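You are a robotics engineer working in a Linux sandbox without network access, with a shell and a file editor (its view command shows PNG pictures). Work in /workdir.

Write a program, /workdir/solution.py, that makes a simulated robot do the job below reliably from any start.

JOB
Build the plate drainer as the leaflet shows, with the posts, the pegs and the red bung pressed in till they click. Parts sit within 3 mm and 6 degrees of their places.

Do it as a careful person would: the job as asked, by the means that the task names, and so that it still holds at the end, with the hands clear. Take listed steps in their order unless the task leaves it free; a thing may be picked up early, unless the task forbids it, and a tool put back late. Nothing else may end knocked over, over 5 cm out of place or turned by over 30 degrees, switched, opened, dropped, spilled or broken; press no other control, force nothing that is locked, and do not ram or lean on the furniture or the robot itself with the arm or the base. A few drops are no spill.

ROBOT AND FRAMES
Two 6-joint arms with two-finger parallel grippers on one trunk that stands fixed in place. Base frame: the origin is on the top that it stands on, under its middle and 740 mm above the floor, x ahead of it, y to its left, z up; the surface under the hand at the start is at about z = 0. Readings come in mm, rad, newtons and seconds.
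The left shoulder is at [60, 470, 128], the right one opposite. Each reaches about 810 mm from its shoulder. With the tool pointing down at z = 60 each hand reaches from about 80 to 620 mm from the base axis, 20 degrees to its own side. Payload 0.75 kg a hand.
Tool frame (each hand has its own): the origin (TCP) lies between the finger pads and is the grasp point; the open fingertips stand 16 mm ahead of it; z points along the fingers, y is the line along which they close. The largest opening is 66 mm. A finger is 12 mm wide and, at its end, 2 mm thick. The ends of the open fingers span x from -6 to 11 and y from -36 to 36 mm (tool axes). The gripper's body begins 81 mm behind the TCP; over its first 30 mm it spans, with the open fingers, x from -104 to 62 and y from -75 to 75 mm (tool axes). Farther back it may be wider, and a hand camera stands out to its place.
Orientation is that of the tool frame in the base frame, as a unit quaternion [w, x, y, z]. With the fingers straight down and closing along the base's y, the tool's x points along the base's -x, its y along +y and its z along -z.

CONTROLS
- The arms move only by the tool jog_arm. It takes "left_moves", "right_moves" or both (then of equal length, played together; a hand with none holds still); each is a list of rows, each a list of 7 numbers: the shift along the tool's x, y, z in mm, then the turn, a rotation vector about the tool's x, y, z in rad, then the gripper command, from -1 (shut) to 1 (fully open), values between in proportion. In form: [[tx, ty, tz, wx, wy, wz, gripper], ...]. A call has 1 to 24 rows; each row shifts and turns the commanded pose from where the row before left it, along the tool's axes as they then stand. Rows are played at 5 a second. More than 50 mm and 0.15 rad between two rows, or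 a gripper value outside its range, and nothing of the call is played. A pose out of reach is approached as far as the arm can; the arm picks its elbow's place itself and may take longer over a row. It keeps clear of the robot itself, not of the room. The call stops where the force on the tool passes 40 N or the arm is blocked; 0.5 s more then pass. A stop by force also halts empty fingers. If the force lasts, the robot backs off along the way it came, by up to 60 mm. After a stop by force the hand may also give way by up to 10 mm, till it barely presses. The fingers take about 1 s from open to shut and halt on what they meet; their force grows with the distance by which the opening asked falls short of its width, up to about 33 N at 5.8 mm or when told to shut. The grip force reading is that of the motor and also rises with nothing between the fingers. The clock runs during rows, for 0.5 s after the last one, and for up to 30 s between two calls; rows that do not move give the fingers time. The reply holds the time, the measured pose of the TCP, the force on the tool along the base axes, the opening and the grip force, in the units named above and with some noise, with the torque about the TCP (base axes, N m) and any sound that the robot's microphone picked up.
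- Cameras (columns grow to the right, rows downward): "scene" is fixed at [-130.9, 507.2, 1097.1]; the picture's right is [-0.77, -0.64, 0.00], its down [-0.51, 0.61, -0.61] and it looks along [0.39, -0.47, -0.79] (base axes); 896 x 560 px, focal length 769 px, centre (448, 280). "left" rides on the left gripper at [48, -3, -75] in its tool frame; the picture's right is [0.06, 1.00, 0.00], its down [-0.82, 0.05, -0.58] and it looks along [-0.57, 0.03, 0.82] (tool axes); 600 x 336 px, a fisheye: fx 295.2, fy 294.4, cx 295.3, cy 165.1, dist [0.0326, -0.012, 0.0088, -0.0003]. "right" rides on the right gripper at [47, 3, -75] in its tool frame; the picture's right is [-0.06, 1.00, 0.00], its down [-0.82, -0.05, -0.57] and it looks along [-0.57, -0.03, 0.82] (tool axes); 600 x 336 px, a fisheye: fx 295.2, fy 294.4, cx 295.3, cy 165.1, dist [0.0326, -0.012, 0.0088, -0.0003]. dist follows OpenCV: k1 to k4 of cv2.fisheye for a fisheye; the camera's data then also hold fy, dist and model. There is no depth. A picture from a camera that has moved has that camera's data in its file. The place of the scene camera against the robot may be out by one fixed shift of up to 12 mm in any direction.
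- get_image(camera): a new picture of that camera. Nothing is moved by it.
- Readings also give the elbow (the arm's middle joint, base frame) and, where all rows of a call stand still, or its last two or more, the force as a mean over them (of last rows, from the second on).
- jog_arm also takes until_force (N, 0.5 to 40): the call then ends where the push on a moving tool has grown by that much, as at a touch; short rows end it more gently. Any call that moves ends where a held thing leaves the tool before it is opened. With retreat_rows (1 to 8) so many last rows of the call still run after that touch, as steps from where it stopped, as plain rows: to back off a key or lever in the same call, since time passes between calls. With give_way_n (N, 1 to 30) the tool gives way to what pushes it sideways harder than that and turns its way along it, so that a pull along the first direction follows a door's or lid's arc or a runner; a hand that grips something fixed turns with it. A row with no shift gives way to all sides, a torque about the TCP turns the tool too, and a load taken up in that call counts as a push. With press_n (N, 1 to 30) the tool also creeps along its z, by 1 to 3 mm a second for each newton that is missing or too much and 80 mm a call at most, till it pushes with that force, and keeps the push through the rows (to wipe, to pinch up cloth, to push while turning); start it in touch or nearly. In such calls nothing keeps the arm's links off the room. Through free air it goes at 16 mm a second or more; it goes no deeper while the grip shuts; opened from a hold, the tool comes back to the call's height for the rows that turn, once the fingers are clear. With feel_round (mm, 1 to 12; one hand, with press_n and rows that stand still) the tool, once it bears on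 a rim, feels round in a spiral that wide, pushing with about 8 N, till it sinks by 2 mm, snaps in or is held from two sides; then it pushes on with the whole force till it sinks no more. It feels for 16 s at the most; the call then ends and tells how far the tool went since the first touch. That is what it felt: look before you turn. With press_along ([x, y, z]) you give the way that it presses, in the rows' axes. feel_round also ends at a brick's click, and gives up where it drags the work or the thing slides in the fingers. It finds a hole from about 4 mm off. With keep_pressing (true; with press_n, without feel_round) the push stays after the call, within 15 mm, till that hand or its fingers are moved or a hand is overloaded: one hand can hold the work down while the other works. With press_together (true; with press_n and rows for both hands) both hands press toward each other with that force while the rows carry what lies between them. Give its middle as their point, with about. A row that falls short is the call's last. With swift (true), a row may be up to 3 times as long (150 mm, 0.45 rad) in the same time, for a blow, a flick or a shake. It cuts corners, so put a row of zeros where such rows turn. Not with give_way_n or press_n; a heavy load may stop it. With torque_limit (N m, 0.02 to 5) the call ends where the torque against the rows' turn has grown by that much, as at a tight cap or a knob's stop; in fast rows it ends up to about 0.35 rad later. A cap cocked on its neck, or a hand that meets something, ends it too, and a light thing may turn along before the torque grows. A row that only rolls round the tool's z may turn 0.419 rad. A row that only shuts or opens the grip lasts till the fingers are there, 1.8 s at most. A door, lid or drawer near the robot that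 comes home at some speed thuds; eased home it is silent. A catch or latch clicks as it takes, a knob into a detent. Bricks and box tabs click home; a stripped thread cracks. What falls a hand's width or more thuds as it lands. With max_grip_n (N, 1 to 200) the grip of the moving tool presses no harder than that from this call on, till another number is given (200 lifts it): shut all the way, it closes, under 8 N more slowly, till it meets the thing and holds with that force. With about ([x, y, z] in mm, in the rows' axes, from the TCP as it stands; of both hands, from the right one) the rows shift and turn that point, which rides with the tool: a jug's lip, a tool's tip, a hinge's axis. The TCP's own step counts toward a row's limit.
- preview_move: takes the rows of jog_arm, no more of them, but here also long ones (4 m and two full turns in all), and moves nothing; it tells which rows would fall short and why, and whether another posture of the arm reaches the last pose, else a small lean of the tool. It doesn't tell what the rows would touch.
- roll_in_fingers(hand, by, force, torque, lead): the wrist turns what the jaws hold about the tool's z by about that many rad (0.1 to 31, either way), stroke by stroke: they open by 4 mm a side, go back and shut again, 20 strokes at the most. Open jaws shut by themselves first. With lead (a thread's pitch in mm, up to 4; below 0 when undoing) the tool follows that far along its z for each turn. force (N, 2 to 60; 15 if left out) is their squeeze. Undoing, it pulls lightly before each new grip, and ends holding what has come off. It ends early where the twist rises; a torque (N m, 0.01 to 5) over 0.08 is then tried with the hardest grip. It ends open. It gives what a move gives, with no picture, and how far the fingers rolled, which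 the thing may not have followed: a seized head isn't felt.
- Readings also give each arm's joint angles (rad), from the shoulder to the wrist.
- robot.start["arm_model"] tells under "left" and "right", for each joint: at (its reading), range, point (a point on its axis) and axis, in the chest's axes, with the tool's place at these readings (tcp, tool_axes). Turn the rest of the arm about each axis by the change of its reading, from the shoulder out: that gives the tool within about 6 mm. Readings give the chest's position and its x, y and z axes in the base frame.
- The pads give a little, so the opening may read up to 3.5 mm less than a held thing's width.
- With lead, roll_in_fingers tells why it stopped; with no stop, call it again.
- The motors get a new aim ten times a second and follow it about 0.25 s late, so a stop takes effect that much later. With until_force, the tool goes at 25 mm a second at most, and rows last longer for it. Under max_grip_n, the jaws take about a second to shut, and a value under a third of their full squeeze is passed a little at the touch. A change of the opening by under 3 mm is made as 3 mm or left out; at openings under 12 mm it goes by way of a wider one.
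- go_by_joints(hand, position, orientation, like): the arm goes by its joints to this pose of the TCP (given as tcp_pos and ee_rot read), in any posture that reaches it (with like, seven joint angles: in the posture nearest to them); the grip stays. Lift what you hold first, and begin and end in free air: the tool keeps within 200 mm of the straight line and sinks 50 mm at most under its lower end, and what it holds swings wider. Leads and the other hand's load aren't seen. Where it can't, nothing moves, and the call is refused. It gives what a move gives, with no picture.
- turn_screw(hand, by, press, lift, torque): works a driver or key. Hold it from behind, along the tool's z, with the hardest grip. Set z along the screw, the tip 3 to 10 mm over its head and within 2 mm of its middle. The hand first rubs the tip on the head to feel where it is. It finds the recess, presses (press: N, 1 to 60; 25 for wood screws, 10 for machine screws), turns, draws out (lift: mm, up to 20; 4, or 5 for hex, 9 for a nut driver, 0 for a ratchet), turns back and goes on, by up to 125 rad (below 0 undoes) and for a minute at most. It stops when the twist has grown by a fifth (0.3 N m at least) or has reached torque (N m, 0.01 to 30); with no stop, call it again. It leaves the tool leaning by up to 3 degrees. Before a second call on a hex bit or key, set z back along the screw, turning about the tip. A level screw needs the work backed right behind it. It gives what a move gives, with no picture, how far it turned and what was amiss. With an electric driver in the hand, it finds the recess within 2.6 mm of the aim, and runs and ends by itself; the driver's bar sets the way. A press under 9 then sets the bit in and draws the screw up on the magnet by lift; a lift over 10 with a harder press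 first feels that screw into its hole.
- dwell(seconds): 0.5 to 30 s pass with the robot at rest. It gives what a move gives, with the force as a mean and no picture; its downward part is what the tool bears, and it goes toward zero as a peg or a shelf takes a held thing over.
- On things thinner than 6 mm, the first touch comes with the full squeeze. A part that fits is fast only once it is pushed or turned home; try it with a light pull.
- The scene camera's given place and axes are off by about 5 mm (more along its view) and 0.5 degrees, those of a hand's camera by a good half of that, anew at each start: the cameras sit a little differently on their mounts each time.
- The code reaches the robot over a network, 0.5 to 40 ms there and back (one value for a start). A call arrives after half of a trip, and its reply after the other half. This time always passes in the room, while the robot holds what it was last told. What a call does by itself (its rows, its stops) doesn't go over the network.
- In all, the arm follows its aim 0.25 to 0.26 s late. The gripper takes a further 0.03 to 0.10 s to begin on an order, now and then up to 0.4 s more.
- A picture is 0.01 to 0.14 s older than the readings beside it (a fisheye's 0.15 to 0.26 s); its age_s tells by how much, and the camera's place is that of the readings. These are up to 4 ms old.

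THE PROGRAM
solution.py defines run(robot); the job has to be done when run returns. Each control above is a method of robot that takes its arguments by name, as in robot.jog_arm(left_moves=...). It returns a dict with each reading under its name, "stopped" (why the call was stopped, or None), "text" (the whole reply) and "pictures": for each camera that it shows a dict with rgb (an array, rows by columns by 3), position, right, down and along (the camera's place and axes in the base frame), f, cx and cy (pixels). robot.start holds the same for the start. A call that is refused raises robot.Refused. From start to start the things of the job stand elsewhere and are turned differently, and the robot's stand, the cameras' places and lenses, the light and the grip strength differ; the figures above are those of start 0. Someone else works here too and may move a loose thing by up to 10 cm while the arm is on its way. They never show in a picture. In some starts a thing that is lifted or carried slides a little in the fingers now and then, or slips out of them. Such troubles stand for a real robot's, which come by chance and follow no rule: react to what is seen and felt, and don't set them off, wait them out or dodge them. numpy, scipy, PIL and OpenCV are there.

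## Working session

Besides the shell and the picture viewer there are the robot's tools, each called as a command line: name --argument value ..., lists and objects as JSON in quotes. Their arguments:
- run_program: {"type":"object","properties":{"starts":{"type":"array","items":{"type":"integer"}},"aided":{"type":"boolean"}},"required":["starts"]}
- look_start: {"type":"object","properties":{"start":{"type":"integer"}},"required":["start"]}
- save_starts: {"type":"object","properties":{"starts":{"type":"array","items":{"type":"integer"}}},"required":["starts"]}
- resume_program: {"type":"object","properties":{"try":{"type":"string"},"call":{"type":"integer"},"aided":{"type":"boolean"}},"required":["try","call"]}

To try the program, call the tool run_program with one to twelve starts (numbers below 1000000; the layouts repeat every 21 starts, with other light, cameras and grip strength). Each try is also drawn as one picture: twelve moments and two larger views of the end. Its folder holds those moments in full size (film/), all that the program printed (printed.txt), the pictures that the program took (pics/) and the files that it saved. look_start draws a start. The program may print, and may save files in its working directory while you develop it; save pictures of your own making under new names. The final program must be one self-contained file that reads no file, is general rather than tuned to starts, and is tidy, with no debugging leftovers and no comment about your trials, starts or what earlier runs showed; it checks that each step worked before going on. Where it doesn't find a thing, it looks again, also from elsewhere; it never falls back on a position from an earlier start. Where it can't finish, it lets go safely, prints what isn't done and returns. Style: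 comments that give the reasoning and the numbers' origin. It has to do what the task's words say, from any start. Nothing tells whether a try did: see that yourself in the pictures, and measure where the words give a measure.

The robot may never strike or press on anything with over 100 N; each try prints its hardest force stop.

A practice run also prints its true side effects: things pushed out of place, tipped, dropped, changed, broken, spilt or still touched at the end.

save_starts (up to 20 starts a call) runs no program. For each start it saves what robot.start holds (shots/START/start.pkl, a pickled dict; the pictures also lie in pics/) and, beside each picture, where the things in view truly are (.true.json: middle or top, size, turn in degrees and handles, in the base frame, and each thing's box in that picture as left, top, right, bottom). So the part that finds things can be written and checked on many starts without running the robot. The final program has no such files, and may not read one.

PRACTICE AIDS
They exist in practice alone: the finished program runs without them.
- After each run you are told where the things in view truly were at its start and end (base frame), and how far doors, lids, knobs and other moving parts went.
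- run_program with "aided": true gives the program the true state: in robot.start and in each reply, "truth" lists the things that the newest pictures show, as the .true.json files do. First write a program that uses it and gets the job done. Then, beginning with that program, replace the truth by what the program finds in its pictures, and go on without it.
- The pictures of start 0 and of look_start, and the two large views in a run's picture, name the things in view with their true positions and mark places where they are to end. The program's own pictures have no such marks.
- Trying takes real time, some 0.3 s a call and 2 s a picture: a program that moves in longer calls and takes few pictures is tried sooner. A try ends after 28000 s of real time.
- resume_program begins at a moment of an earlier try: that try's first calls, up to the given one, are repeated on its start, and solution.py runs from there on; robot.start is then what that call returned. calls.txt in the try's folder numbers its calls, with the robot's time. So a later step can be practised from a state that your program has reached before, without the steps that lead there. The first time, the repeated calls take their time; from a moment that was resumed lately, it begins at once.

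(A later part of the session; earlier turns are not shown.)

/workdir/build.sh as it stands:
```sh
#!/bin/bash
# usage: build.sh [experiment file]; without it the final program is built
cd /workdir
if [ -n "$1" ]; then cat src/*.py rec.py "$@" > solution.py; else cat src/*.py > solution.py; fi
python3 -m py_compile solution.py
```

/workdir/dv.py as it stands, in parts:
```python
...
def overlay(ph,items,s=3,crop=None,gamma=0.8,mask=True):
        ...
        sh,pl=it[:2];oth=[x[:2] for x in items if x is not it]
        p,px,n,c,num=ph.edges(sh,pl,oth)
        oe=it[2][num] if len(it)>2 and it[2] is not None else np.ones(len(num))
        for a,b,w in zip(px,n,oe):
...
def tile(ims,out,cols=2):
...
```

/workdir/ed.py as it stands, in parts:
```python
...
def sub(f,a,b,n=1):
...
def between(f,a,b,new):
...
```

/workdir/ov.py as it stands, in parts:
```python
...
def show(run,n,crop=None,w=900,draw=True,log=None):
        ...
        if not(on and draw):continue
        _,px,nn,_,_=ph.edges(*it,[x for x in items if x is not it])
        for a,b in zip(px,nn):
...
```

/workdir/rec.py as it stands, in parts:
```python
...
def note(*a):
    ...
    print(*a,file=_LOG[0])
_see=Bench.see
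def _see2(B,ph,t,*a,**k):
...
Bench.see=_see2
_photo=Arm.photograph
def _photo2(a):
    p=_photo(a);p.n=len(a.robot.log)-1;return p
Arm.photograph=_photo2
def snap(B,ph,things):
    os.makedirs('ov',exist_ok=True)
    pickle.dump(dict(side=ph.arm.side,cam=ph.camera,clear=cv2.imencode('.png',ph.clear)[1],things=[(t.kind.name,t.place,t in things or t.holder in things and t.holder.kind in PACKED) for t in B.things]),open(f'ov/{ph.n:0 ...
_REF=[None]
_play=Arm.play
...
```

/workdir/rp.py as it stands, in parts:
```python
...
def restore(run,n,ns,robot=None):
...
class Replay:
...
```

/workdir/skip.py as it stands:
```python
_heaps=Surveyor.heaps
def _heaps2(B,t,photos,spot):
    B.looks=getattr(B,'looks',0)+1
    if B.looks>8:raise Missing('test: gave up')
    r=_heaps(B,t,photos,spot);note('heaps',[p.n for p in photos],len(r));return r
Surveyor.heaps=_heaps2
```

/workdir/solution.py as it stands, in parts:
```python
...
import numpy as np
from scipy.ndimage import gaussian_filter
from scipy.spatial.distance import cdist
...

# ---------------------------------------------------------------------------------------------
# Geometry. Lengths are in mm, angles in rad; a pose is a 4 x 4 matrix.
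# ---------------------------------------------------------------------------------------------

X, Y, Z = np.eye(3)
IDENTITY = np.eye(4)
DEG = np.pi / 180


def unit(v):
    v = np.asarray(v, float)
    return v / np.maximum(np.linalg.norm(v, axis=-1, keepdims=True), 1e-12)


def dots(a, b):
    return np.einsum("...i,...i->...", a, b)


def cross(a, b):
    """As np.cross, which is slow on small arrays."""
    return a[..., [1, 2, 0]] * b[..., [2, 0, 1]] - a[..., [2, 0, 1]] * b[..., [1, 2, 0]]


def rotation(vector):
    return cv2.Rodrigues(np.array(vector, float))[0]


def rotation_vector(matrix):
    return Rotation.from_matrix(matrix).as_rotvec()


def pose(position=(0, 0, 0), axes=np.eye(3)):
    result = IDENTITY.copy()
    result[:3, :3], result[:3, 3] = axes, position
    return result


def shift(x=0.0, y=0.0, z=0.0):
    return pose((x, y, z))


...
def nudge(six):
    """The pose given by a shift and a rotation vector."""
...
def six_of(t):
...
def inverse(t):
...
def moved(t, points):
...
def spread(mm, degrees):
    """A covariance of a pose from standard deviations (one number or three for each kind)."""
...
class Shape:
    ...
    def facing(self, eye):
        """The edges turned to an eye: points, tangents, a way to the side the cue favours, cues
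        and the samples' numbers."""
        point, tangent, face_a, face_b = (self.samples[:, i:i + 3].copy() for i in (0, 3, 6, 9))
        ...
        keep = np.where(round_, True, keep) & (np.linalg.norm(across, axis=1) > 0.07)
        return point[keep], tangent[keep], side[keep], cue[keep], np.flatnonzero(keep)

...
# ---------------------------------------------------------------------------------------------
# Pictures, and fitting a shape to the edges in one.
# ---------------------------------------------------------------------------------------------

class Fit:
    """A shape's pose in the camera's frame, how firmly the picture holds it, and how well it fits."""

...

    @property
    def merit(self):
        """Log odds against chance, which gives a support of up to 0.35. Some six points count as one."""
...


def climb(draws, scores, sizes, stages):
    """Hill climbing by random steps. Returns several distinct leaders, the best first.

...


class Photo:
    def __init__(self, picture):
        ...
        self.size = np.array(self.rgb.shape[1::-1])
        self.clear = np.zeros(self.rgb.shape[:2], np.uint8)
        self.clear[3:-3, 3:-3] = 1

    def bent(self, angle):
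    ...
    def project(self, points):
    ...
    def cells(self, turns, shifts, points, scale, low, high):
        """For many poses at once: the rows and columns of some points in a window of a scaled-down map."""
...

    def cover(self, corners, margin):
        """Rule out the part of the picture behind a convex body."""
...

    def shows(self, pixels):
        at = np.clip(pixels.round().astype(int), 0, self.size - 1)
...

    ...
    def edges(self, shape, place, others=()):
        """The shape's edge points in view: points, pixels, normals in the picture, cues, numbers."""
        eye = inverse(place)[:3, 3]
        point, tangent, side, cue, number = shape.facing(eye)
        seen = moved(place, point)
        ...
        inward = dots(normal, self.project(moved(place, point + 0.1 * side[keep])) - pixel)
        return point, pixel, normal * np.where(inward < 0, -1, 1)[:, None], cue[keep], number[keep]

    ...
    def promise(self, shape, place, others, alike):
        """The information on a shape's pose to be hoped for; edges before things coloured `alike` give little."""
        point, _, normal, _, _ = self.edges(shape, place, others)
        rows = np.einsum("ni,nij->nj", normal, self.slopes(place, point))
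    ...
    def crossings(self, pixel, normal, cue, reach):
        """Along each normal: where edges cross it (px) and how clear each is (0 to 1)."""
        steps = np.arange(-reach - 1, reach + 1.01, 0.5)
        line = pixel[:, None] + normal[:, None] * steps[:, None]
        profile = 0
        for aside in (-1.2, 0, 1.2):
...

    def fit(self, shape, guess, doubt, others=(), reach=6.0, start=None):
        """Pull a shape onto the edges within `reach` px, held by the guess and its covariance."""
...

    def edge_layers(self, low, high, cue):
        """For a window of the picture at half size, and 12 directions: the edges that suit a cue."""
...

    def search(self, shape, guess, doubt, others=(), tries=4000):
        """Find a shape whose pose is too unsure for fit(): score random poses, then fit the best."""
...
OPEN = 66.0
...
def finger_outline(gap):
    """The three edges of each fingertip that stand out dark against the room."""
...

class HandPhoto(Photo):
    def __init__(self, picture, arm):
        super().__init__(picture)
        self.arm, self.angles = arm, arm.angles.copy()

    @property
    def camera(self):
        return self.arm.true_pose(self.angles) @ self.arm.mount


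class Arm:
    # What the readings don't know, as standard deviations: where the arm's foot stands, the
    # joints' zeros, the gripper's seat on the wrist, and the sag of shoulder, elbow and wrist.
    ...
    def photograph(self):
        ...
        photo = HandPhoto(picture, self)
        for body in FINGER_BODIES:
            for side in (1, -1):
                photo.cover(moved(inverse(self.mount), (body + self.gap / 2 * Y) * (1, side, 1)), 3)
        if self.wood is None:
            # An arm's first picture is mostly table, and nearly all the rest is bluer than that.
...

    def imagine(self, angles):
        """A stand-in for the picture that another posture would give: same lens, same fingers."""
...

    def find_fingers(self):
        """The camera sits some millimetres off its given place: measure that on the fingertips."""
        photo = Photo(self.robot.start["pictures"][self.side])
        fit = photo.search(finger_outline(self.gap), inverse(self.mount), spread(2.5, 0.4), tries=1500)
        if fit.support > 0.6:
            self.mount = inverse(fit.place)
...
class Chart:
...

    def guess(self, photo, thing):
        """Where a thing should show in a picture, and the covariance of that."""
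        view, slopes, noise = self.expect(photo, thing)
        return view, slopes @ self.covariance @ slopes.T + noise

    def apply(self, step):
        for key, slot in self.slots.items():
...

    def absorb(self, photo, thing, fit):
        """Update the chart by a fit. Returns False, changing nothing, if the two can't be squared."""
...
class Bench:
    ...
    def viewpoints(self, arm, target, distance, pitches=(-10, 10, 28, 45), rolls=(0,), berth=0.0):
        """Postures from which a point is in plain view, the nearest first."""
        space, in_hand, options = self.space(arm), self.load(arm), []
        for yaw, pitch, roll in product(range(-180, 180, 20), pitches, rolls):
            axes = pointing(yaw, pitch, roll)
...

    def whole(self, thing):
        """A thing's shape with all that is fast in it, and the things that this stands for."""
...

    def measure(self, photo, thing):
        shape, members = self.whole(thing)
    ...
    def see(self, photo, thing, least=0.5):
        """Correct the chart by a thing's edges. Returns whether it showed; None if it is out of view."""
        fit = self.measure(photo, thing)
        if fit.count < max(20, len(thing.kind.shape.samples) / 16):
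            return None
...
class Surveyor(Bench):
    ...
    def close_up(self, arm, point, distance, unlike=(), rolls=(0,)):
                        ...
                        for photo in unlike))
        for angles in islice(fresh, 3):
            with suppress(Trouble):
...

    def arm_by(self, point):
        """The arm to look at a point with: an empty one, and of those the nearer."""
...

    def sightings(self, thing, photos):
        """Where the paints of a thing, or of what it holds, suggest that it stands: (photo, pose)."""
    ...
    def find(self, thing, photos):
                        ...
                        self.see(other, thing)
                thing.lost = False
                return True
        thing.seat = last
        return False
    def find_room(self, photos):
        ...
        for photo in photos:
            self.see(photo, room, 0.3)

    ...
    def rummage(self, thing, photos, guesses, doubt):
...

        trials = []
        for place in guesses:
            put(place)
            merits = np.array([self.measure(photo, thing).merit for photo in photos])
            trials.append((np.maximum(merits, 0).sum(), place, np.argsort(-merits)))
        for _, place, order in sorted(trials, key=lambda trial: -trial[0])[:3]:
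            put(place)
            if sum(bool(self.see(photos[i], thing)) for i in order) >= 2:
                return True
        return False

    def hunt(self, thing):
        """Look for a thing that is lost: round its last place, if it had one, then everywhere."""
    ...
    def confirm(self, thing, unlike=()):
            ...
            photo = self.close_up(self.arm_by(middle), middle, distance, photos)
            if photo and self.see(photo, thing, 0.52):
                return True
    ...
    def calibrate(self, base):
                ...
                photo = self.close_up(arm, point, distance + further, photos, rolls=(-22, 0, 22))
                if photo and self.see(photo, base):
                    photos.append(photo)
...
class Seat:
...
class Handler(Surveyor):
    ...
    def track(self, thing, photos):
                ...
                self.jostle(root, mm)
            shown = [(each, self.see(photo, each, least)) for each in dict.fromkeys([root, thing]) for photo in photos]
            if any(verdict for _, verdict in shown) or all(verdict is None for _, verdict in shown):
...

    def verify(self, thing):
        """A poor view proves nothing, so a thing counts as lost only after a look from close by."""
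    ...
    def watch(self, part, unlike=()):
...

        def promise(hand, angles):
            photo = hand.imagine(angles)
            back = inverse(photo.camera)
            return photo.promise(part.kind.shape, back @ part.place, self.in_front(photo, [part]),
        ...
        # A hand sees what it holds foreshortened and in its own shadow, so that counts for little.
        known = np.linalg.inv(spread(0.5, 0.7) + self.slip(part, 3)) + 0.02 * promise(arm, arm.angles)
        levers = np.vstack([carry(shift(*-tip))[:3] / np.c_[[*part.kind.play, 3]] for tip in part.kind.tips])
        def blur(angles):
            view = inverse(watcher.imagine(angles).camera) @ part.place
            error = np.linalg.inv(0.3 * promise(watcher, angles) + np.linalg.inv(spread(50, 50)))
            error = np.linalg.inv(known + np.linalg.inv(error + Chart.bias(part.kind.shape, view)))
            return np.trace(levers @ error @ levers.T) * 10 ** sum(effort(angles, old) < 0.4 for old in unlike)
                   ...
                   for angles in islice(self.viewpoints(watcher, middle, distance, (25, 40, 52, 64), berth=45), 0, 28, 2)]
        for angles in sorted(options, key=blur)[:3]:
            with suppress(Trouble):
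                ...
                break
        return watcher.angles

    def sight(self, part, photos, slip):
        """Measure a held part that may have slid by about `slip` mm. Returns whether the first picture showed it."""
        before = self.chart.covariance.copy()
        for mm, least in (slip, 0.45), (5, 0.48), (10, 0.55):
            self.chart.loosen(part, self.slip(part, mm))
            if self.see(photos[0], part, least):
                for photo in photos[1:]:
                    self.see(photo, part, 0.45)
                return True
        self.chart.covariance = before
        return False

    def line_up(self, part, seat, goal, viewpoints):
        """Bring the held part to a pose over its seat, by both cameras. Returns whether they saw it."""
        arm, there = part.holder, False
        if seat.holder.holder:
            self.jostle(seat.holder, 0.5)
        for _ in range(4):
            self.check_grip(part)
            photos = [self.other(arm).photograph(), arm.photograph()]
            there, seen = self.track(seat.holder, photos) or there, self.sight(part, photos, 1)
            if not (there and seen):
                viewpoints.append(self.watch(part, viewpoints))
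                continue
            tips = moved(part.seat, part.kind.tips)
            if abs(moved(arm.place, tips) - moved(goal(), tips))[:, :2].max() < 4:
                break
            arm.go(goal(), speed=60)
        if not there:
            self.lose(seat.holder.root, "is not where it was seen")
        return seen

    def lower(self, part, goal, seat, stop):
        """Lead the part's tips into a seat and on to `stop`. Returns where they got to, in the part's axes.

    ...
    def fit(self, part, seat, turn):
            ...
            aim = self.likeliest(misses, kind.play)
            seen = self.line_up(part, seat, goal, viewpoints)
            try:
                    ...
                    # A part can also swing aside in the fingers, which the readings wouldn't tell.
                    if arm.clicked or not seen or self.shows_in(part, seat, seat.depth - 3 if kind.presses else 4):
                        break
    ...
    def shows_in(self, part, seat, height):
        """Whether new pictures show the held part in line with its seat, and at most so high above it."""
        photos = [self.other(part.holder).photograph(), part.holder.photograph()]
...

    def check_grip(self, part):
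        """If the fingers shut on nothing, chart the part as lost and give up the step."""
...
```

View /workdir/v/a.png

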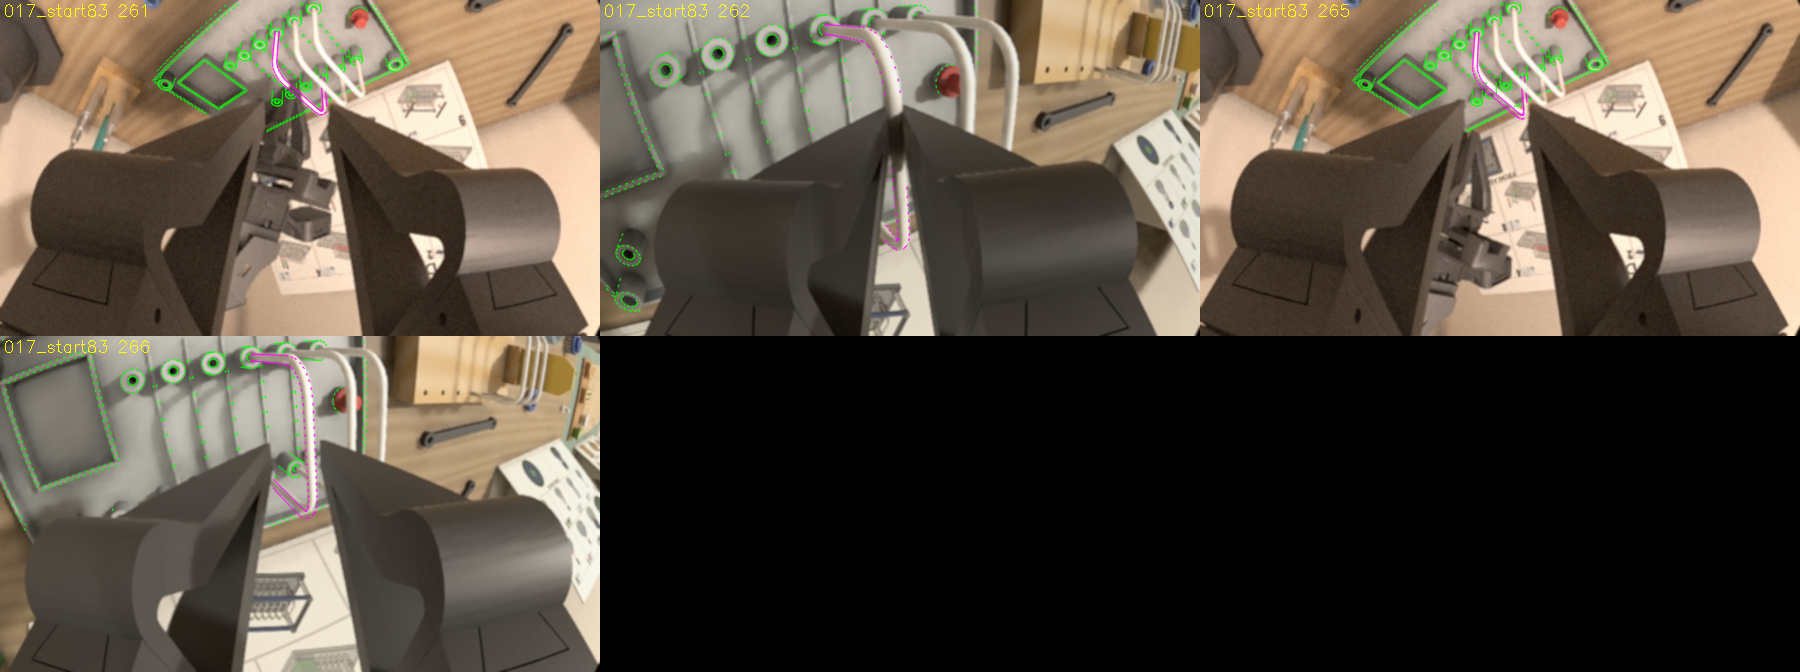

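```bash
cd /workdir; cp -r src old/src_017; cp solution.py old/solution_017.py; cat ed.py; cat fake.py; cat > e.py <<'E'
from ed import *
sub('00_head','from scipy.ndimage','from scipy.linalg import block_diag\nfrom scipy.ndimage')
between('30_photo','class Fit:','def climb','')
sub('30_photo','# Pictures, and fitting a shape to the edges in one.','# Pictures: the lens, edges and paints.')
sub('30_photo','''        self.clear = np.zeros(self.rgb.shape[:2], np.uint8)
        self.clear[3:-3, 3:-3] = 1
''','''        self.cover([])
''')
between('30_photo','    def cover(self','    def shows','''    def cover(self, bodies):
        """Rule out the picture's border and, with the same margin, all that lies behind some convex bodies."""
        self.clear = np.pad(np.ones(self.size[::-1] - 6, np.uint8), 3)
        for corners in bodies:
            i, j = np.triu_indices(len(corners), 1)
            share = np.linspace(0, 1, 7)[:, None, None]
            pixels = self.project(corners[i] * share + corners[j] * (1 - share)).reshape(-1, 2)
            hull = cv2.convexHull(pixels.round().astype(np.int32))
            cv2.fillConvexPoly(self.clear, hull, 0)
            cv2.polylines(self.clear, [hull], True, 0, 6)

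''')
sub('30_photo','normals in the picture, cues, numbers.','normals in the picture, cues.')
sub('30_photo','point, tangent, side, cue, number = shape.facing(eye)','point, tangent, side, cue = shape.facing(eye)')
sub('30_photo',', cue[keep], number[keep]',', cue[keep]')
sub('30_photo','point, _, normal, _, _ = self.edges','point, _, normal, _ = self.edges')
sub('20_shape','''a way to the side the cue favours, cues
        and the samples' numbers."""''','''a way to the side the cue favours, and cues."""''')
sub('20_shape',', cue[keep], np.flatnonzero(keep)',', cue[keep]')
sub('30_photo','''        line = pixel[:, None] + normal[:, None] * steps[:, None]
''','''        if not len(pixel):
            return np.zeros((2, 0, 1))
        line = pixel[:, None] + normal[:, None] * steps[:, None]
''')
between('30_photo','    def fit(self','    def edge_layers','')
between('30_photo','    def search(self','    @property\n    def tints','')
open('src/32_match.py','w').write('''
# ---------------------------------------------------------------------------------------------
# Matching a shape to the edges in one or more pictures. One picture leaves some directions
# open, in which a stray edge is easily taken for the right one; a second picture rules that out.
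# ---------------------------------------------------------------------------------------------

class View:
    """A shape as it should show in a picture: at a guessed pose, maybe behind other (shape, pose) pairs."""

    def __init__(self, photo, shape, guess, others=()):
        self.photo, self.shape, self.guess, self.others = photo, shape, guess, others
        self.points, self.pixels, self.normals, self.cues = photo.edges(shape, guess, others)

    def scorer(self, margin):
        """A function that tells, for many nudges at once, how near each of some points comes to an edge."""
        photo, some = self.photo, np.random.default_rng(0).permutation(len(self.points))[:160]
        cues, directions = self.cues[some], np.round(np.arctan2(*self.normals[some, ::-1].T) * 6 / np.pi).astype(int) % 12
        low, high = np.clip([self.pixels.min(0) - margin, self.pixels.max(0) + margin], 0, photo.size).astype(int) // 2
        layers = {cue: photo.edge_layers(low, high, cue) for cue in set(cues)}
        pairs, which = np.unique(np.c_[cues, directions], axis=0, return_inverse=True)
        clear = photo.clear[::2, ::2][low[1]:high[1], low[0]:high[0]]
        maps = {blur: np.array([photo.nearness(layers[cue][i], blur) for cue, i in pairs]) * clear for blur in (1, 2, 3)}

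        def nearness(nudges, blur):
            turns = self.guess[:3, :3] @ Rotation.from_rotvec(nudges[:, 3:]).as_matrix()
            rows, columns = photo.cells(turns, moved(self.guess, nudges[:, :3]), self.points[some], 2, low, high)
            return maps[blur][which.ravel(), rows, columns]

        return nearness


class Fit:
    """A view's shape near a pose, with the edges within `reach` px of its points."""

    def __init__(self, view, place, reach):
        self.photo, self.start, self.step = view.photo, place, np.zeros(6)
        points, pixels, normals, cues = self.photo.edges(view.shape, place, view.others)
        self.count, self.rows = len(points), np.einsum("ni,nij->nj", normals, self.photo.slopes(place, points))
        self.where, self.clear = self.photo.crossings(pixels, normals, cues, reach)
        # Shade on a rounded edge shifts it by some 0.3 mm, which from close by is a pixel or more.
        self.shade = 0.3 * self.photo.focal[0] / np.linalg.norm(moved(place, points), axis=1)
        self.astray = six_of(inverse(view.guess) @ place)
        self.support = self.information = self.pull = None

    def pair(self, width):
        """Give each point the clearest edge within about `width` px, and sum up what these tell."""
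        miss = self.where - (self.rows @ self.step)[:, None]
        weights = self.clear * np.exp(-0.5 * (miss / np.hypot(width, self.shade)[:, None]) ** 2)
        best = np.arange(self.count), weights.argmax(1)
        # Neighbouring points share their errors, so each counts as good to 1.1 px only.
        weighed = self.rows.T * weights[best] / (max(1.1, width) ** 2 + 2 * self.shade ** 2)
        self.information, self.pull = weighed @ self.rows, weighed @ self.where[best]
        self.support = weights[best].sum() / max(self.count, 1)

    @property
    def place(self):
        return self.start @ nudge(self.step)

    @property
    def merit(self):
        """Log odds against chance, which gives a support of up to 0.35. Some six points count as one."""
        return 0.38 * self.count * (self.support - 0.35)


def settle(views, hold, nudges, reach):
    """Pull a shape onto the edges near it in all views, held by the inverse covariance of the guesses."""
    places = [view.guess @ nudge(six) for view, six in zip(views, nudges.reshape(-1, 6))]
    for span in (reach, 3.0, 2.5):
        fits = [Fit(view, place, span) for view, place in zip(views, places)]
        for width in np.geomspace(span * 0.6, max(0.6, span / 6), 6):
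            for fit in fits:
                fit.pair(width)
            pull = np.concatenate([fit.pull for fit in fits]) - hold @ np.concatenate([fit.astray for fit in fits])
            steps = np.linalg.solve(block_diag(*(fit.information for fit in fits)) + hold, pull)
            for fit, step in zip(fits, steps.reshape(-1, 6)):
                fit.step = step
        places = [fit.place for fit in fits]
    return fits


def match(views, doubt):
    """One fit for each view; `doubt` is the joint covariance of the guesses. If these are
    too unsure for the nearest edges to be trusted, random poses are scored first."""
    root, hold, still = np.linalg.cholesky(doubt), np.linalg.inv(doubt), np.zeros(len(doubt))
    slopes = block_diag(*(view.photo.slopes(view.guess, view.points).reshape(-1, 6) for view in views)) @ root
    sizes, ways = np.linalg.eigh(2 * slopes.T @ slopes / len(slopes))
    # The independent ways to err that matter, and by how many px each moves the shape.
    sizes, ways = np.sqrt(sizes[sizes > 0.25]), root @ ways[:, sizes > 0.25]
    if not (sizes > 2.5).any():
        return settle(views, hold, still, 6.0)
    scorers = [view.scorer(4 * np.linalg.norm(sizes) + 24) for view in views]

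    def scores(draws, blur):
        nearness = [scorer(nudges, blur) for scorer, nudges in zip(scorers, np.hsplit(draws @ ways.T, len(views)))]
        return np.hstack(nearness).mean(1) - 0.002 * dots(draws, draws)

    def odds(fits):
        # The guess is mostly right, but things do get knocked: its errors have long tails.
        astray = np.concatenate([fit.astray + fit.step for fit in fits])
        return sum(fit.merit for fit in fits) - 6 * np.log1p(astray @ hold @ astray / 6)

    best = climb(1.2 * np.random.default_rng(0).normal(size=(4000, len(sizes))), scores, sizes,
                 [(3, 0, 7.5, 25), (3, 4.0, 7.5, 15), (2, 2.5, 5, 8), (1, 1.5, 2.5, 5), (1, 0.8, 2.5, 3)])
    return max((settle(views, hold, nudges, 5.0) for nudges in [still, *best @ ways.T]), key=odds)

''')
between('55_arm','class HandPhoto','    @property\n    def camera','''class HandPhoto(Photo):
    def __init__(self, picture, arm):
        super().__init__(picture)
        self.arm = arm
        self.take_at(arm.angles.copy(), arm.gap)

    def take_at(self, angles, gap):
        self.angles = angles
        self.cover([moved(inverse(self.arm.mount), (body + gap / 2 * Y) * (1, side, 1))
                    for body in FINGER_BODIES for side in (1, -1)])

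''')
between('55_arm','        for body in FINGER_BODIES:\n','        if self.wood is None','')
between('55_arm','    def imagine','    def find_fingers','''    def imagine(self, angles, gap):
        """A stand-in for the picture that another posture would give."""
        photo = copy.copy(self.last_photo)
        photo.take_at(angles, gap)
        return photo

''')
sub('55_arm','''        photo = Photo(self.robot.start["pictures"][self.side])
        fit = photo.search(finger_outline(self.gap), inverse(self.mount), spread(2.5, 0.4), tries=1500)
''','''        view = View(Photo(self.robot.start["pictures"][self.side]), finger_outline(self.gap), inverse(self.mount))
        fit = match([view], spread(2.5, 0.4))[0]
''')
between('60_chart','    def guess','    def apply','''    def doubt(self, photos, thing):
        """The joint covariance of the poses at which a thing should show in some pictures."""
        places, slopes, noises = zip(*(self.expect(photo, thing) for photo in photos))
        own = [noise + self.bias(thing.kind.shape, place) for noise, place in zip(noises, places)]
        return np.vstack(slopes) @ self.covariance @ np.vstack(slopes).T + block_diag(*own)

''')
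sub('60_chart','def absorb(self, photo, thing, fit):','def absorb(self, thing, fit):')
sub('60_chart','view, slopes, noise = self.expect(photo, thing)\n            news','view, slopes, noise = self.expect(fit.photo, thing)\n            news')
between('75_bench','    def measure',None,'''    def measure(self, thing, photos):
        """Fits of a thing, one for each of the pictures that have enough of it in view."""
        (shape, members), enough = self.whole(thing), max(20, len(thing.kind.shape.samples) / 16)
        views = [View(photo, shape, inverse(photo.camera) @ thing.place, self.in_front(photo, members)) for photo in photos]
        views = [view for view in views if len(view.points) >= 0.7 * enough]
        fits = match(views, self.chart.doubt([view.photo for view in views], thing)) if views else []
        return [fit for fit in fits if fit.count >= enough]

    def accept(self, thing, fits, least):
        """Correct the chart by those fits that have so much support. Returns {photo: whether it showed the thing}."""
        return {fit.photo: fit.support >= least and self.chart.absorb(thing, fit) for fit in fits}

    def see(self, thing, photo, least=0.5):
        return any(self.accept(thing, self.measure(thing, [photo]), least).values())

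''')
sub('75_bench','''        space, in_hand, options = self.space(arm), self.load(arm), []
''','''        space, in_hand, options = self.space(arm), self.load(arm) if self.contents(arm) else load(OPEN), []
''')
sub('75_bench','    def whole(self','''    def look_from(self, arm, postures):
        """Go to one of the first few postures, and there open an empty hand out of its camera's way."""
        for angles in islice(postures, 3):
            with suppress(Trouble):
                self.travel(arm, angles)
                if arm.opening < OPEN and not self.contents(arm):
                    arm.open_to(OPEN)
                return True
        return False

    def whole(self''')
between('77_survey','        for angles in islice(fresh, 3):','    def arm_by','''        return arm.photograph() if self.look_from(arm, fresh) else None

''')
between('77_survey','                fit = self.measure(photo, thing)\n','                thing.lost = False\n                return True\n        thing.seat = last','''                candidates += [fit for fit in self.measure(thing, [photo]) if fit.support > 0.5]
            if any(fit.support > 0.7 and fit.count >= 60 for fit in candidates):
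                break
        for fit in sorted(candidates, key=lambda candidate: -candidate.merit):
            put(fit.photo.camera @ fit.place, 100, 30)
            if self.chart.absorb(thing, fit):
                for other in photos:
                    if other is not fit.photo:
                        self.see(thing, other)
''')
sub('77_survey','self.see(photo, room, 0.3)','self.see(room, photo, 0.3)')
between('77_survey','        trials = []\n        for place in guesses','    def hunt','''        trials = []
        for place in guesses:
            put(place)
            trials.append((place, self.measure(thing, photos)))
        for place, fits in sorted(trials, key=lambda trial: -sum(fit.merit for fit in trial[1]))[:3]:
            put(place)
            if sum(self.accept(thing, fits, 0.5).values()) >= 2:
                return True
        return False

''')
sub('77_survey','self.see(photo, thing, 0.52)','self.see(thing, photo, 0.52)')
sub('77_survey','self.see(photo, base)','self.see(base, photo)')
between('80_handling','            shown = [(each','    def verify','''            shown = {each: self.accept(each, self.measure(each, photos), least) for each in dict.fromkeys([root, thing])}
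            found = {each for each, verdicts in shown.items() if any(verdicts.values())}
            if found or not any(shown.values()):
                break
        return found

''')
sub('80_handling','''        def promise(hand, angles):
            photo = hand.imagine(angles)
            back''','''        def promise(photo):
            back''')
sub('80_handling','0.02 * promise(arm, arm.angles)','0.02 * promise(arm.imagine(arm.angles, arm.gap))')
sub('80_handling','''            view = inverse(watcher.imagine(angles).camera) @ part.place
            error = np.linalg.inv(0.3 * promise(watcher, angles) + np.linalg.inv(spread(50, 50)))
''','''            photo = watcher.imagine(angles, OPEN)
            view = inverse(photo.camera) @ part.place
            error = np.linalg.inv(0.3 * promise(photo) + np.linalg.inv(spread(50, 50)))
''')
between('80_handling','        for angles in sorted(options, key=blur)[:3]:','        return watcher.angles','''        self.look_from(watcher, sorted(options, key=blur))
''')
between('80_handling','    def sight','    def lower','''    def sight(self, part, photos, slip):
        """Measure a held part that has slid by about `slip` mm, or more if the pictures don't agree with that.
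        Returns {photo: whether it showed the part}."""
        trials = []
        for mm in (slip, 5, 10):
            self.chart.loosen(part, self.slip(part, mm))
            fits = self.measure(part, photos)
            # The wider the search, the more merit comes by chance.
            trials.append((sum(fit.merit for fit in fits) - mm / 2, fits, self.chart.covariance.copy()))
            if all(fit.support > 0.5 for fit in fits):
                break
        _, fits, self.chart.covariance = max(trials, key=lambda trial: trial[0])
        return self.accept(part, fits, 0.45)

    def line_up(self, part, seat, goal, viewpoints):
        """Bring the held part to a pose over its seat, by both cameras."""
        arm, there = part.holder, False
        if seat.holder.holder:
            self.jostle(seat.holder, 0.5)
        for _ in range(4):
            self.check_grip(part)
            photos = [self.other(arm).photograph(), arm.photograph()]
            there, seen = self.track(seat.holder, photos) or there, self.sight(part, photos, 1)
            if not (there and seen.get(photos[0])):
                viewpoints.append(self.watch(part, viewpoints))
                continue
            tips = moved(part.seat, part.kind.tips)
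            if abs(moved(arm.place, tips) - moved(goal(), tips))[:, :2].max() < 4:
                break
            arm.go(goal(), speed=60)
        if not there:
            self.lose(seat.holder.root, "is not where it was seen")

''')
sub('80_handling','seen = self.line_up(part','self.line_up(part')
sub('80_handling','if arm.clicked or not seen or self.shows_in','if arm.clicked or self.shows_in')
between('80_handling','''        """Whether new pictures show''','    def check_grip','''        """Whether both cameras now show the held part in line with its seat, and at most so high above it."""
        photos = [self.other(part.holder).photograph(), part.holder.photograph()]
        self.track(seat.holder, photos)
        seen, (aside, above, _) = self.sight(part, photos, 2), seat.misfit(part)
        # Beside a socket a tip is 10 mm off or more, beside the divider's groove 6 mm.
        return seen and all(seen.values()) and aside < 2 + 2 * min(part.kind.play) and above < height

''')
E
python3 e.py; grep -n "Fit(\|\.guess(" src/*.py
```

```text
import re
def sub(f,a,b,n=1):
    s=open('/workdir/src/'+f).read();assert s.count(a)>=1,(f,a);assert n==0 or s.count(a)==n,(f,a,s.count(a));open('/workdir/src/'+f,'w').write(s.replace(a,b))
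def between(f,a,b,new):
    s=open('/workdir/src/'+f).read();assert s.count(a)==1,(f,a,s.count(a));i=s.index(a);j=s.index(b,i) if b else len(s);open('/workdir/src/'+f,'w').write(s[:i]+new+s[j:])
"""Kinematic stand-in for the robot, to catch crashes before a real try."""
import pickle,numpy as np,sys,os,time
ns={};exec(open('/workdir/solution.py').read(),ns);globals().update({k:v for k,v in ns.items() if k[0]!='_'})
FG={'left':5,'right':5}
class Fake:
    class Refused(Exception):pass
    def __init__(s,n):
        s.start=pickle.load(open(f'/workdir/shots/{n%21}/start.pkl','rb'));s.A={d:Arm(s,d) for d in('left','right')};s.o=dict(s.start,pictures={},stopped=None,text='')
    def jog_arm(s,**k):
        for d,a in s.A.items():
            for r in k.get(d+'_moves',[]):
                assert np.linalg.norm(r[:3])<=50 and np.linalg.norm(r[3:6])<=.15
                g=a.chain.forward(a.command)[0]@nudge(np.array(r[:6]))
                for _ in range(4):t,J=a.chain.slopes(a.command);a.command=a.command+np.linalg.lstsq(J,pose_error(g,t),rcond=None)[0]
                a.angles=np.clip(a.angles,a.command-a.lag(a.command,np.ones(6)),a.command-a.lag(a.command,-np.ones(6)))
                s.o[d+'_finger_gap']=max(33*(r[6]+1),FG[d])
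            t=a.chain.forward(a.angles)[0];q=Rotation.from_matrix(t[:3,:3]).as_quat()
            s.o[d+'_tcp_pos']=t[:3,3];s.o[d+'_ee_rot']=[q[3],*q[:3]];s.o[d+'_joint angles']=np.insert(a.angles,2,0)
        return dict(s.o)
    def get_image(s,camera):
        a=s.A[camera];c=a.chain.forward(a.angles)[0]@a.given_mount
        return dict(text='',pictures={camera:dict(s.start['pictures'][camera],rgb=np.zeros((336,600,3),np.uint8)+9,position=c[:3,3],right=c[:3,0],down=c[:3,1],along=c[:3,2])})
Bench.see=lambda B,ph,t,*a,**k:True
_r=Handler.reach_for
def _r2(B,arm,part,g,t):
    FG[arm.side]=max(g.width-1,0);return _r(B,arm,part,g,t)
Handler.reach_for=_r2
def _press(B,arm,most,travel):arm.clicked=most>20
Handler.press=_press
exec(open('/workdir/xt.py').read())
ROOMS={1:(744,-637),18:(744,-686)}
def survey(B):
    T={}
    for name,x,y,yaw in TRUE[n%21]:T.setdefault(name,[]).append(on_table(x,y,yaw*DEG))
    b=T['drainer base'][0];lx=b[0,3]+130
    if n%21==10:lx=545
    B.add(ROOM,on_table(*ROOMS.get(n%21,(744,-585)),0),flat(10,1));B.add(LEAFLET,on_table(lx,b[1,3],0),flat(10,1));B.add(LEAFLET,on_table(542,510,0),flat(10,1))
    base=B.add(BASE,b,flat(1,.3))
    h=T['plate hoop'];c=np.mean([t[:3,3] for t in h],0)
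    stand=B.add(STAND,pose(c,h[0][:3,:3]),flat(5,1.5));block=B.add(BLOCK,T['corner post'][0]@shift(45,20),flat(5,2))
    for H in(stand,block):
        for k,s in PACKED[H.kind]:B.add(k,s,spread(.2,.3),H)
    for name,k in(('spoon caddy',CADDY),('drain bung',BUNG),('long rail',LONG_RAIL),('short rail',SHORT_RAIL)):
        for t in T.get(name,[]):B.add(k,t,flat(5,2))
    for a in B.arms:a.photograph()
    return base
Surveyor.survey=survey
if len(sys.argv)>1 and sys.argv[1]=='quick':
    sys.argv.pop(1);Handler.watch=lambda B,p,u=():B.other(p.holder).angles
if __name__=='__main__':
  for n in map(int,sys.argv[1:]):
    os.makedirs(f'/tmp/f_start{n}',exist_ok=True);os.chdir(f'/tmp/f_start{n}');ns['_LOG'][0]=None;print('==',n,flush=True);ns['run'](Fake(n))
src/30_photo.py:160:                return Fit(guess)
src/30_photo.py:177:        return Fit(place, information, len(point), weights[best].mean(), on_edge)
src/30_photo.py:202:            return Fit(guess)
src/75_bench.py:91:        return photo.search(shape, *self.chart.guess(photo, thing), self.in_front(photo, members))Traceback (most recent call last):
  File "/workdir/e.py", line 2, in <module>
    sub('00_head','from scipy.ndimage','from scipy.linalg import block_diag\nfrom scipy.ndimage')
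    ~~~^^^^^^^^^^^^^^^^^^^^^^^^^^^^^^^^^^^^^^^^^^^^^^^^^^^^^^^^^^^^^^^^^^^^^^^^^^^^^^^^^^^^^^^^^^
  File "/workdir/ed.py", line 3, in sub
    s=open('/workdir/src/'+f).read();assert s.count(a)>=1,(f,a);assert n==0 or s.count(a)==n,(f,a,s.count(a));open('/workdir/src/'+f,'w').write(s.replace(a,b))
      ~~~~^^^^^^^^^^^^^^^^^^^
FileNotFoundError: [Errno 2] No such file or directory: '/workdir/src/00_head'
```

```bash
cd /workdir; cat > ed.py <<'E'
def _p(f):return '/workdir/src/'+f+('' if f.endswith('.py') else '.py')
def sub(f,a,b,n=1):
    s=open(_p(f)).read();assert s.count(a)>=1,(f,a);assert n==0 or s.count(a)==n,(f,a,s.count(a));open(_p(f),'w').write(s.replace(a,b))
def between(f,a,b,new):
    s=open(_p(f)).read();assert s.count(a)==1,(f,a,s.count(a));i=s.index(a);j=s.index(b,i) if b else len(s);open(_p(f),'w').write(s[:i]+new+s[j:])
E
python3 e.py; python3 - <<'E'
s=open('/workdir/rec.py').read()
a=s.index('_see=Bench.see');b=s.index('_photo=Arm.photograph')
s=s[:a]+'''_accept=Bench.accept
def _accept2(B,t,fits,least):
    es=[six_of(inverse(inverse(f.photo.camera)@t.place)@f.place) for f in fits];r=_accept(B,t,fits,least)
    for f,e in zip(fits,es):
        ph=f.photo;note(f'   [{ph.n}] {ph.arm.side[0]} {t.kind.name} n={f.count} s={f.support:.2f}',e[:3].round(1),(e[3:]/DEG).round(1),'' if r[ph] else 'REJECTED')
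        ph.shown=getattr(ph,'shown',[])+[t];snap(B,ph,ph.shown)
    return r
Bench.accept=_accept2
'''+s[b:]
s=s.replace("p=_photo(a);p.n=len(a.robot.log)-1;return p","p=_photo(a);p.n=len(a.robot.log)-1\n    if _B:snap(_B[-1],p,[])\n    return p\n_B=[];_init=Bench.__init__\ndef _init2(B,r):_init(B,r);_B.append(B)\nBench.__init__=_init2")
open('/workdir/rec.py','w').write(s)
s=open('/workdir/ov.py').read().replace('_,px,nn,_,_=ph.edges','_,px,nn,_=ph.edges');open('/workdir/ov.py','w').write(s)
s=open('/workdir/dv.py').read().replace('p,px,n,c,num=ph.edges(sh,pl,oth)\n        oe=it[2][num] if len(it)>2 and it[2] is not None else np.ones(len(num))','p,px,n,c=ph.edges(sh,pl,oth)\n        oe=np.ones(len(p))');open('/workdir/dv.py','w').write(s)
s=open('/workdir/fake.py').read().replace("Bench.see=lambda B,ph,t,*a,**k:True","class _F:\n    support=.8;merit=9\n    def __init__(s,p):s.photo=p\nBench.measure=lambda B,t,ps:[_F(p) for p in ps]\nBench.accept=lambda B,t,fs,l:{f.photo:True for f in fs}");open('/workdir/fake.py','w').write(s)
E
./build.sh skip.py
cat > t20.py <<'E'
import dv,rp
from dv import *
run='runs/017_start84'
ims=[]
for n in (175,186,190,206,214,230):
    R=rp.Replay('/workdir/'+run,at=n-1);B=rp.restore(run,n,vars(dv),R)
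    part=[t for t in B.things if t.holder in B.arms][0];arm=part.holder
    photos=[B.other(arm).photograph(),arm.photograph()];base=B.all(BASE)[0];B.track(base,photos)
    C=B.chart.covariance.copy()
    for mm in(1,5,10):
        B.chart.covariance=C.copy();B.chart.loosen(part,B.slip(part,mm));t=time.time()
        for f in B.measure(part,photos):
            e=f.astray+f.step;print(n,mm,f.photo.arm.side,f.count,round(f.support,2),round(f.merit,1),e[:3],e[3:]/DEG,round(time.time()-t,2))
    B.chart.covariance=C.copy();B.sight(part,photos,1+(n in(206,230)))
    ims.append(np.vstack([overlay(ph,[(part.kind.shape,inverse(ph.camera)@part.place)],3,c,mask=False) for ph,c in zip(photos,((200,0,400,170),(230,0,430,100)))]))
tile(ims,'a',3)
E
python3 t20.py
```

```text
175 1 left 72 0.65 8.3 [-0.49  0.94 -0.19] [-0.26  0.75  1.94] 0.21
175 1 right 87 0.6 8.1 [-0.77  0.84  0.1 ] [0.06 0.73 1.55] 0.21
175 5 left 72 0.7 9.6 [-0.76  0.23 -0.63] [-0.28  0.52  2.85] 0.22
175 5 right 85 0.66 10.1 [-1.31  0.59 -0.24] [-0.1   0.65  2.74] 0.22
175 10 left 72 0.7 9.5 [-0.88  0.13 -0.61] [-0.37  0.63  2.91] 0.24
175 10 right 84 0.67 10.3 [-1.44  0.54 -0.18] [-0.16  0.71  2.83] 0.24
186 1 left 75 0.67 9.2 [-5.49  0.55 -0.14] [-0.25  2.87 -0.23] 0.21
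186 1 right 84 0.58 7.2 [-4.76  0.46 -0.11] [-0.25  2.44 -0.64] 0.21
186 5 left 74 0.76 11.5 [-3.06  0.35 -0.26] [0.09 1.95 2.76] 0.24
186 5 right 84 0.62 8.8 [-3.68  0.31 -0.26] [0.23 2.02 2.55] 0.24
186 10 left 74 0.77 11.7 [-3.24  0.16 -0.21] [-0.05  2.13  2.87] 0.27
186 10 right 84 0.64 9.3 [-3.86  0.23 -0.19] [0.15 2.12 2.73] 0.27
190 1 left 77 0.59 7.1 [-2.03 -1.74  0.68] [-1.3   1.46  0.28] 0.2
190 1 right 87 0.51 5.3 [-2.78 -3.32  0.48] [-1.58  1.86  0.04] 0.2
190 5 left 78 0.66 9.2 [-5.11 -4.91  0.95] [-2.88  3.1   1.32] 0.2
190 5 right 83 0.64 9.0 [-5.54 -5.14  0.54] [-3.09  3.12  1.22] 0.2
190 10 left 78 0.68 9.7 [-5.45 -5.22  0.94] [-2.92  3.3   1.58] 0.19
190 10 right 83 0.64 9.1 [-5.74 -5.17  0.64] [-3.12  3.24  1.46] 0.19
206 1 left 78 0.47 3.5 [1.63 1.96 1.73] [ 0.46 -1.32  0.98] 0.13
206 1 right 74 0.43 2.3 [1.41 0.74 0.9 ] [ 0.66 -0.86  0.75] 0.13
206 5 left 85 0.57 7.0 [-12.91   0.64   3.65] [0.08 8.33 1.09] 0.15
206 5 right 86 0.62 8.8 [-14.63  -1.14   3.13] [0.01 8.97 0.59] 0.15
206 10 left 84 0.6 7.9 [-14.67  -1.05   3.13] [-0.17  9.06  2.15] 0.18
206 10 right 86 0.69 11.1 [-15.72  -1.47   2.75] [-0.07  9.25  1.98] 0.18
214 1 left 72 0.56 5.7 [-0.15 -0.94 -0.07] [-0.37 -0.19 -0.2 ] 0.2
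214 1 right 86 0.46 3.6 [ 0.44 -0.85 -0.51] [-0.48 -0.99 -0.29] 0.2
214 5 left 79 0.61 7.8 [-7.71 -5.94  1.23] [-3.7   3.91 -1.77] 0.17
214 5 right 85 0.55 6.5 [-7.47 -7.18  1.06] [-4.46  3.62 -1.89] 0.17
214 10 left 75 0.63 8.1 [-7.35 -7.91  1.33] [-4.11  4.41  1.88] 0.16
214 10 right 82 0.7 11.0 [-7.67 -7.7   0.65] [-4.29  4.5   1.82] 0.16
230 1 left 75 0.61 7.5 [-1.15  1.42  0.83] [0.63 0.71 0.67] 0.13
230 1 right 75 0.41 1.7 [-1.63  0.18  0.23] [1.05 0.5  0.23] 0.13
230 5 left 78 0.6 7.3 [-2.87  0.62  0.7 ] [0.78 1.76 1.49] 0.15
230 5 right 75 0.45 3.0 [-3.1  -0.12  0.58] [1.07 2.   1.51] 0.15
230 10 left 76 0.68 9.4 [-8.09 -4.58  1.44] [-2.29  4.83  2.28] 0.17
230 10 right 85 0.67 10.4 [-8.77 -4.74  0.96] [-2.6   5.15  2.23] 0.17
```

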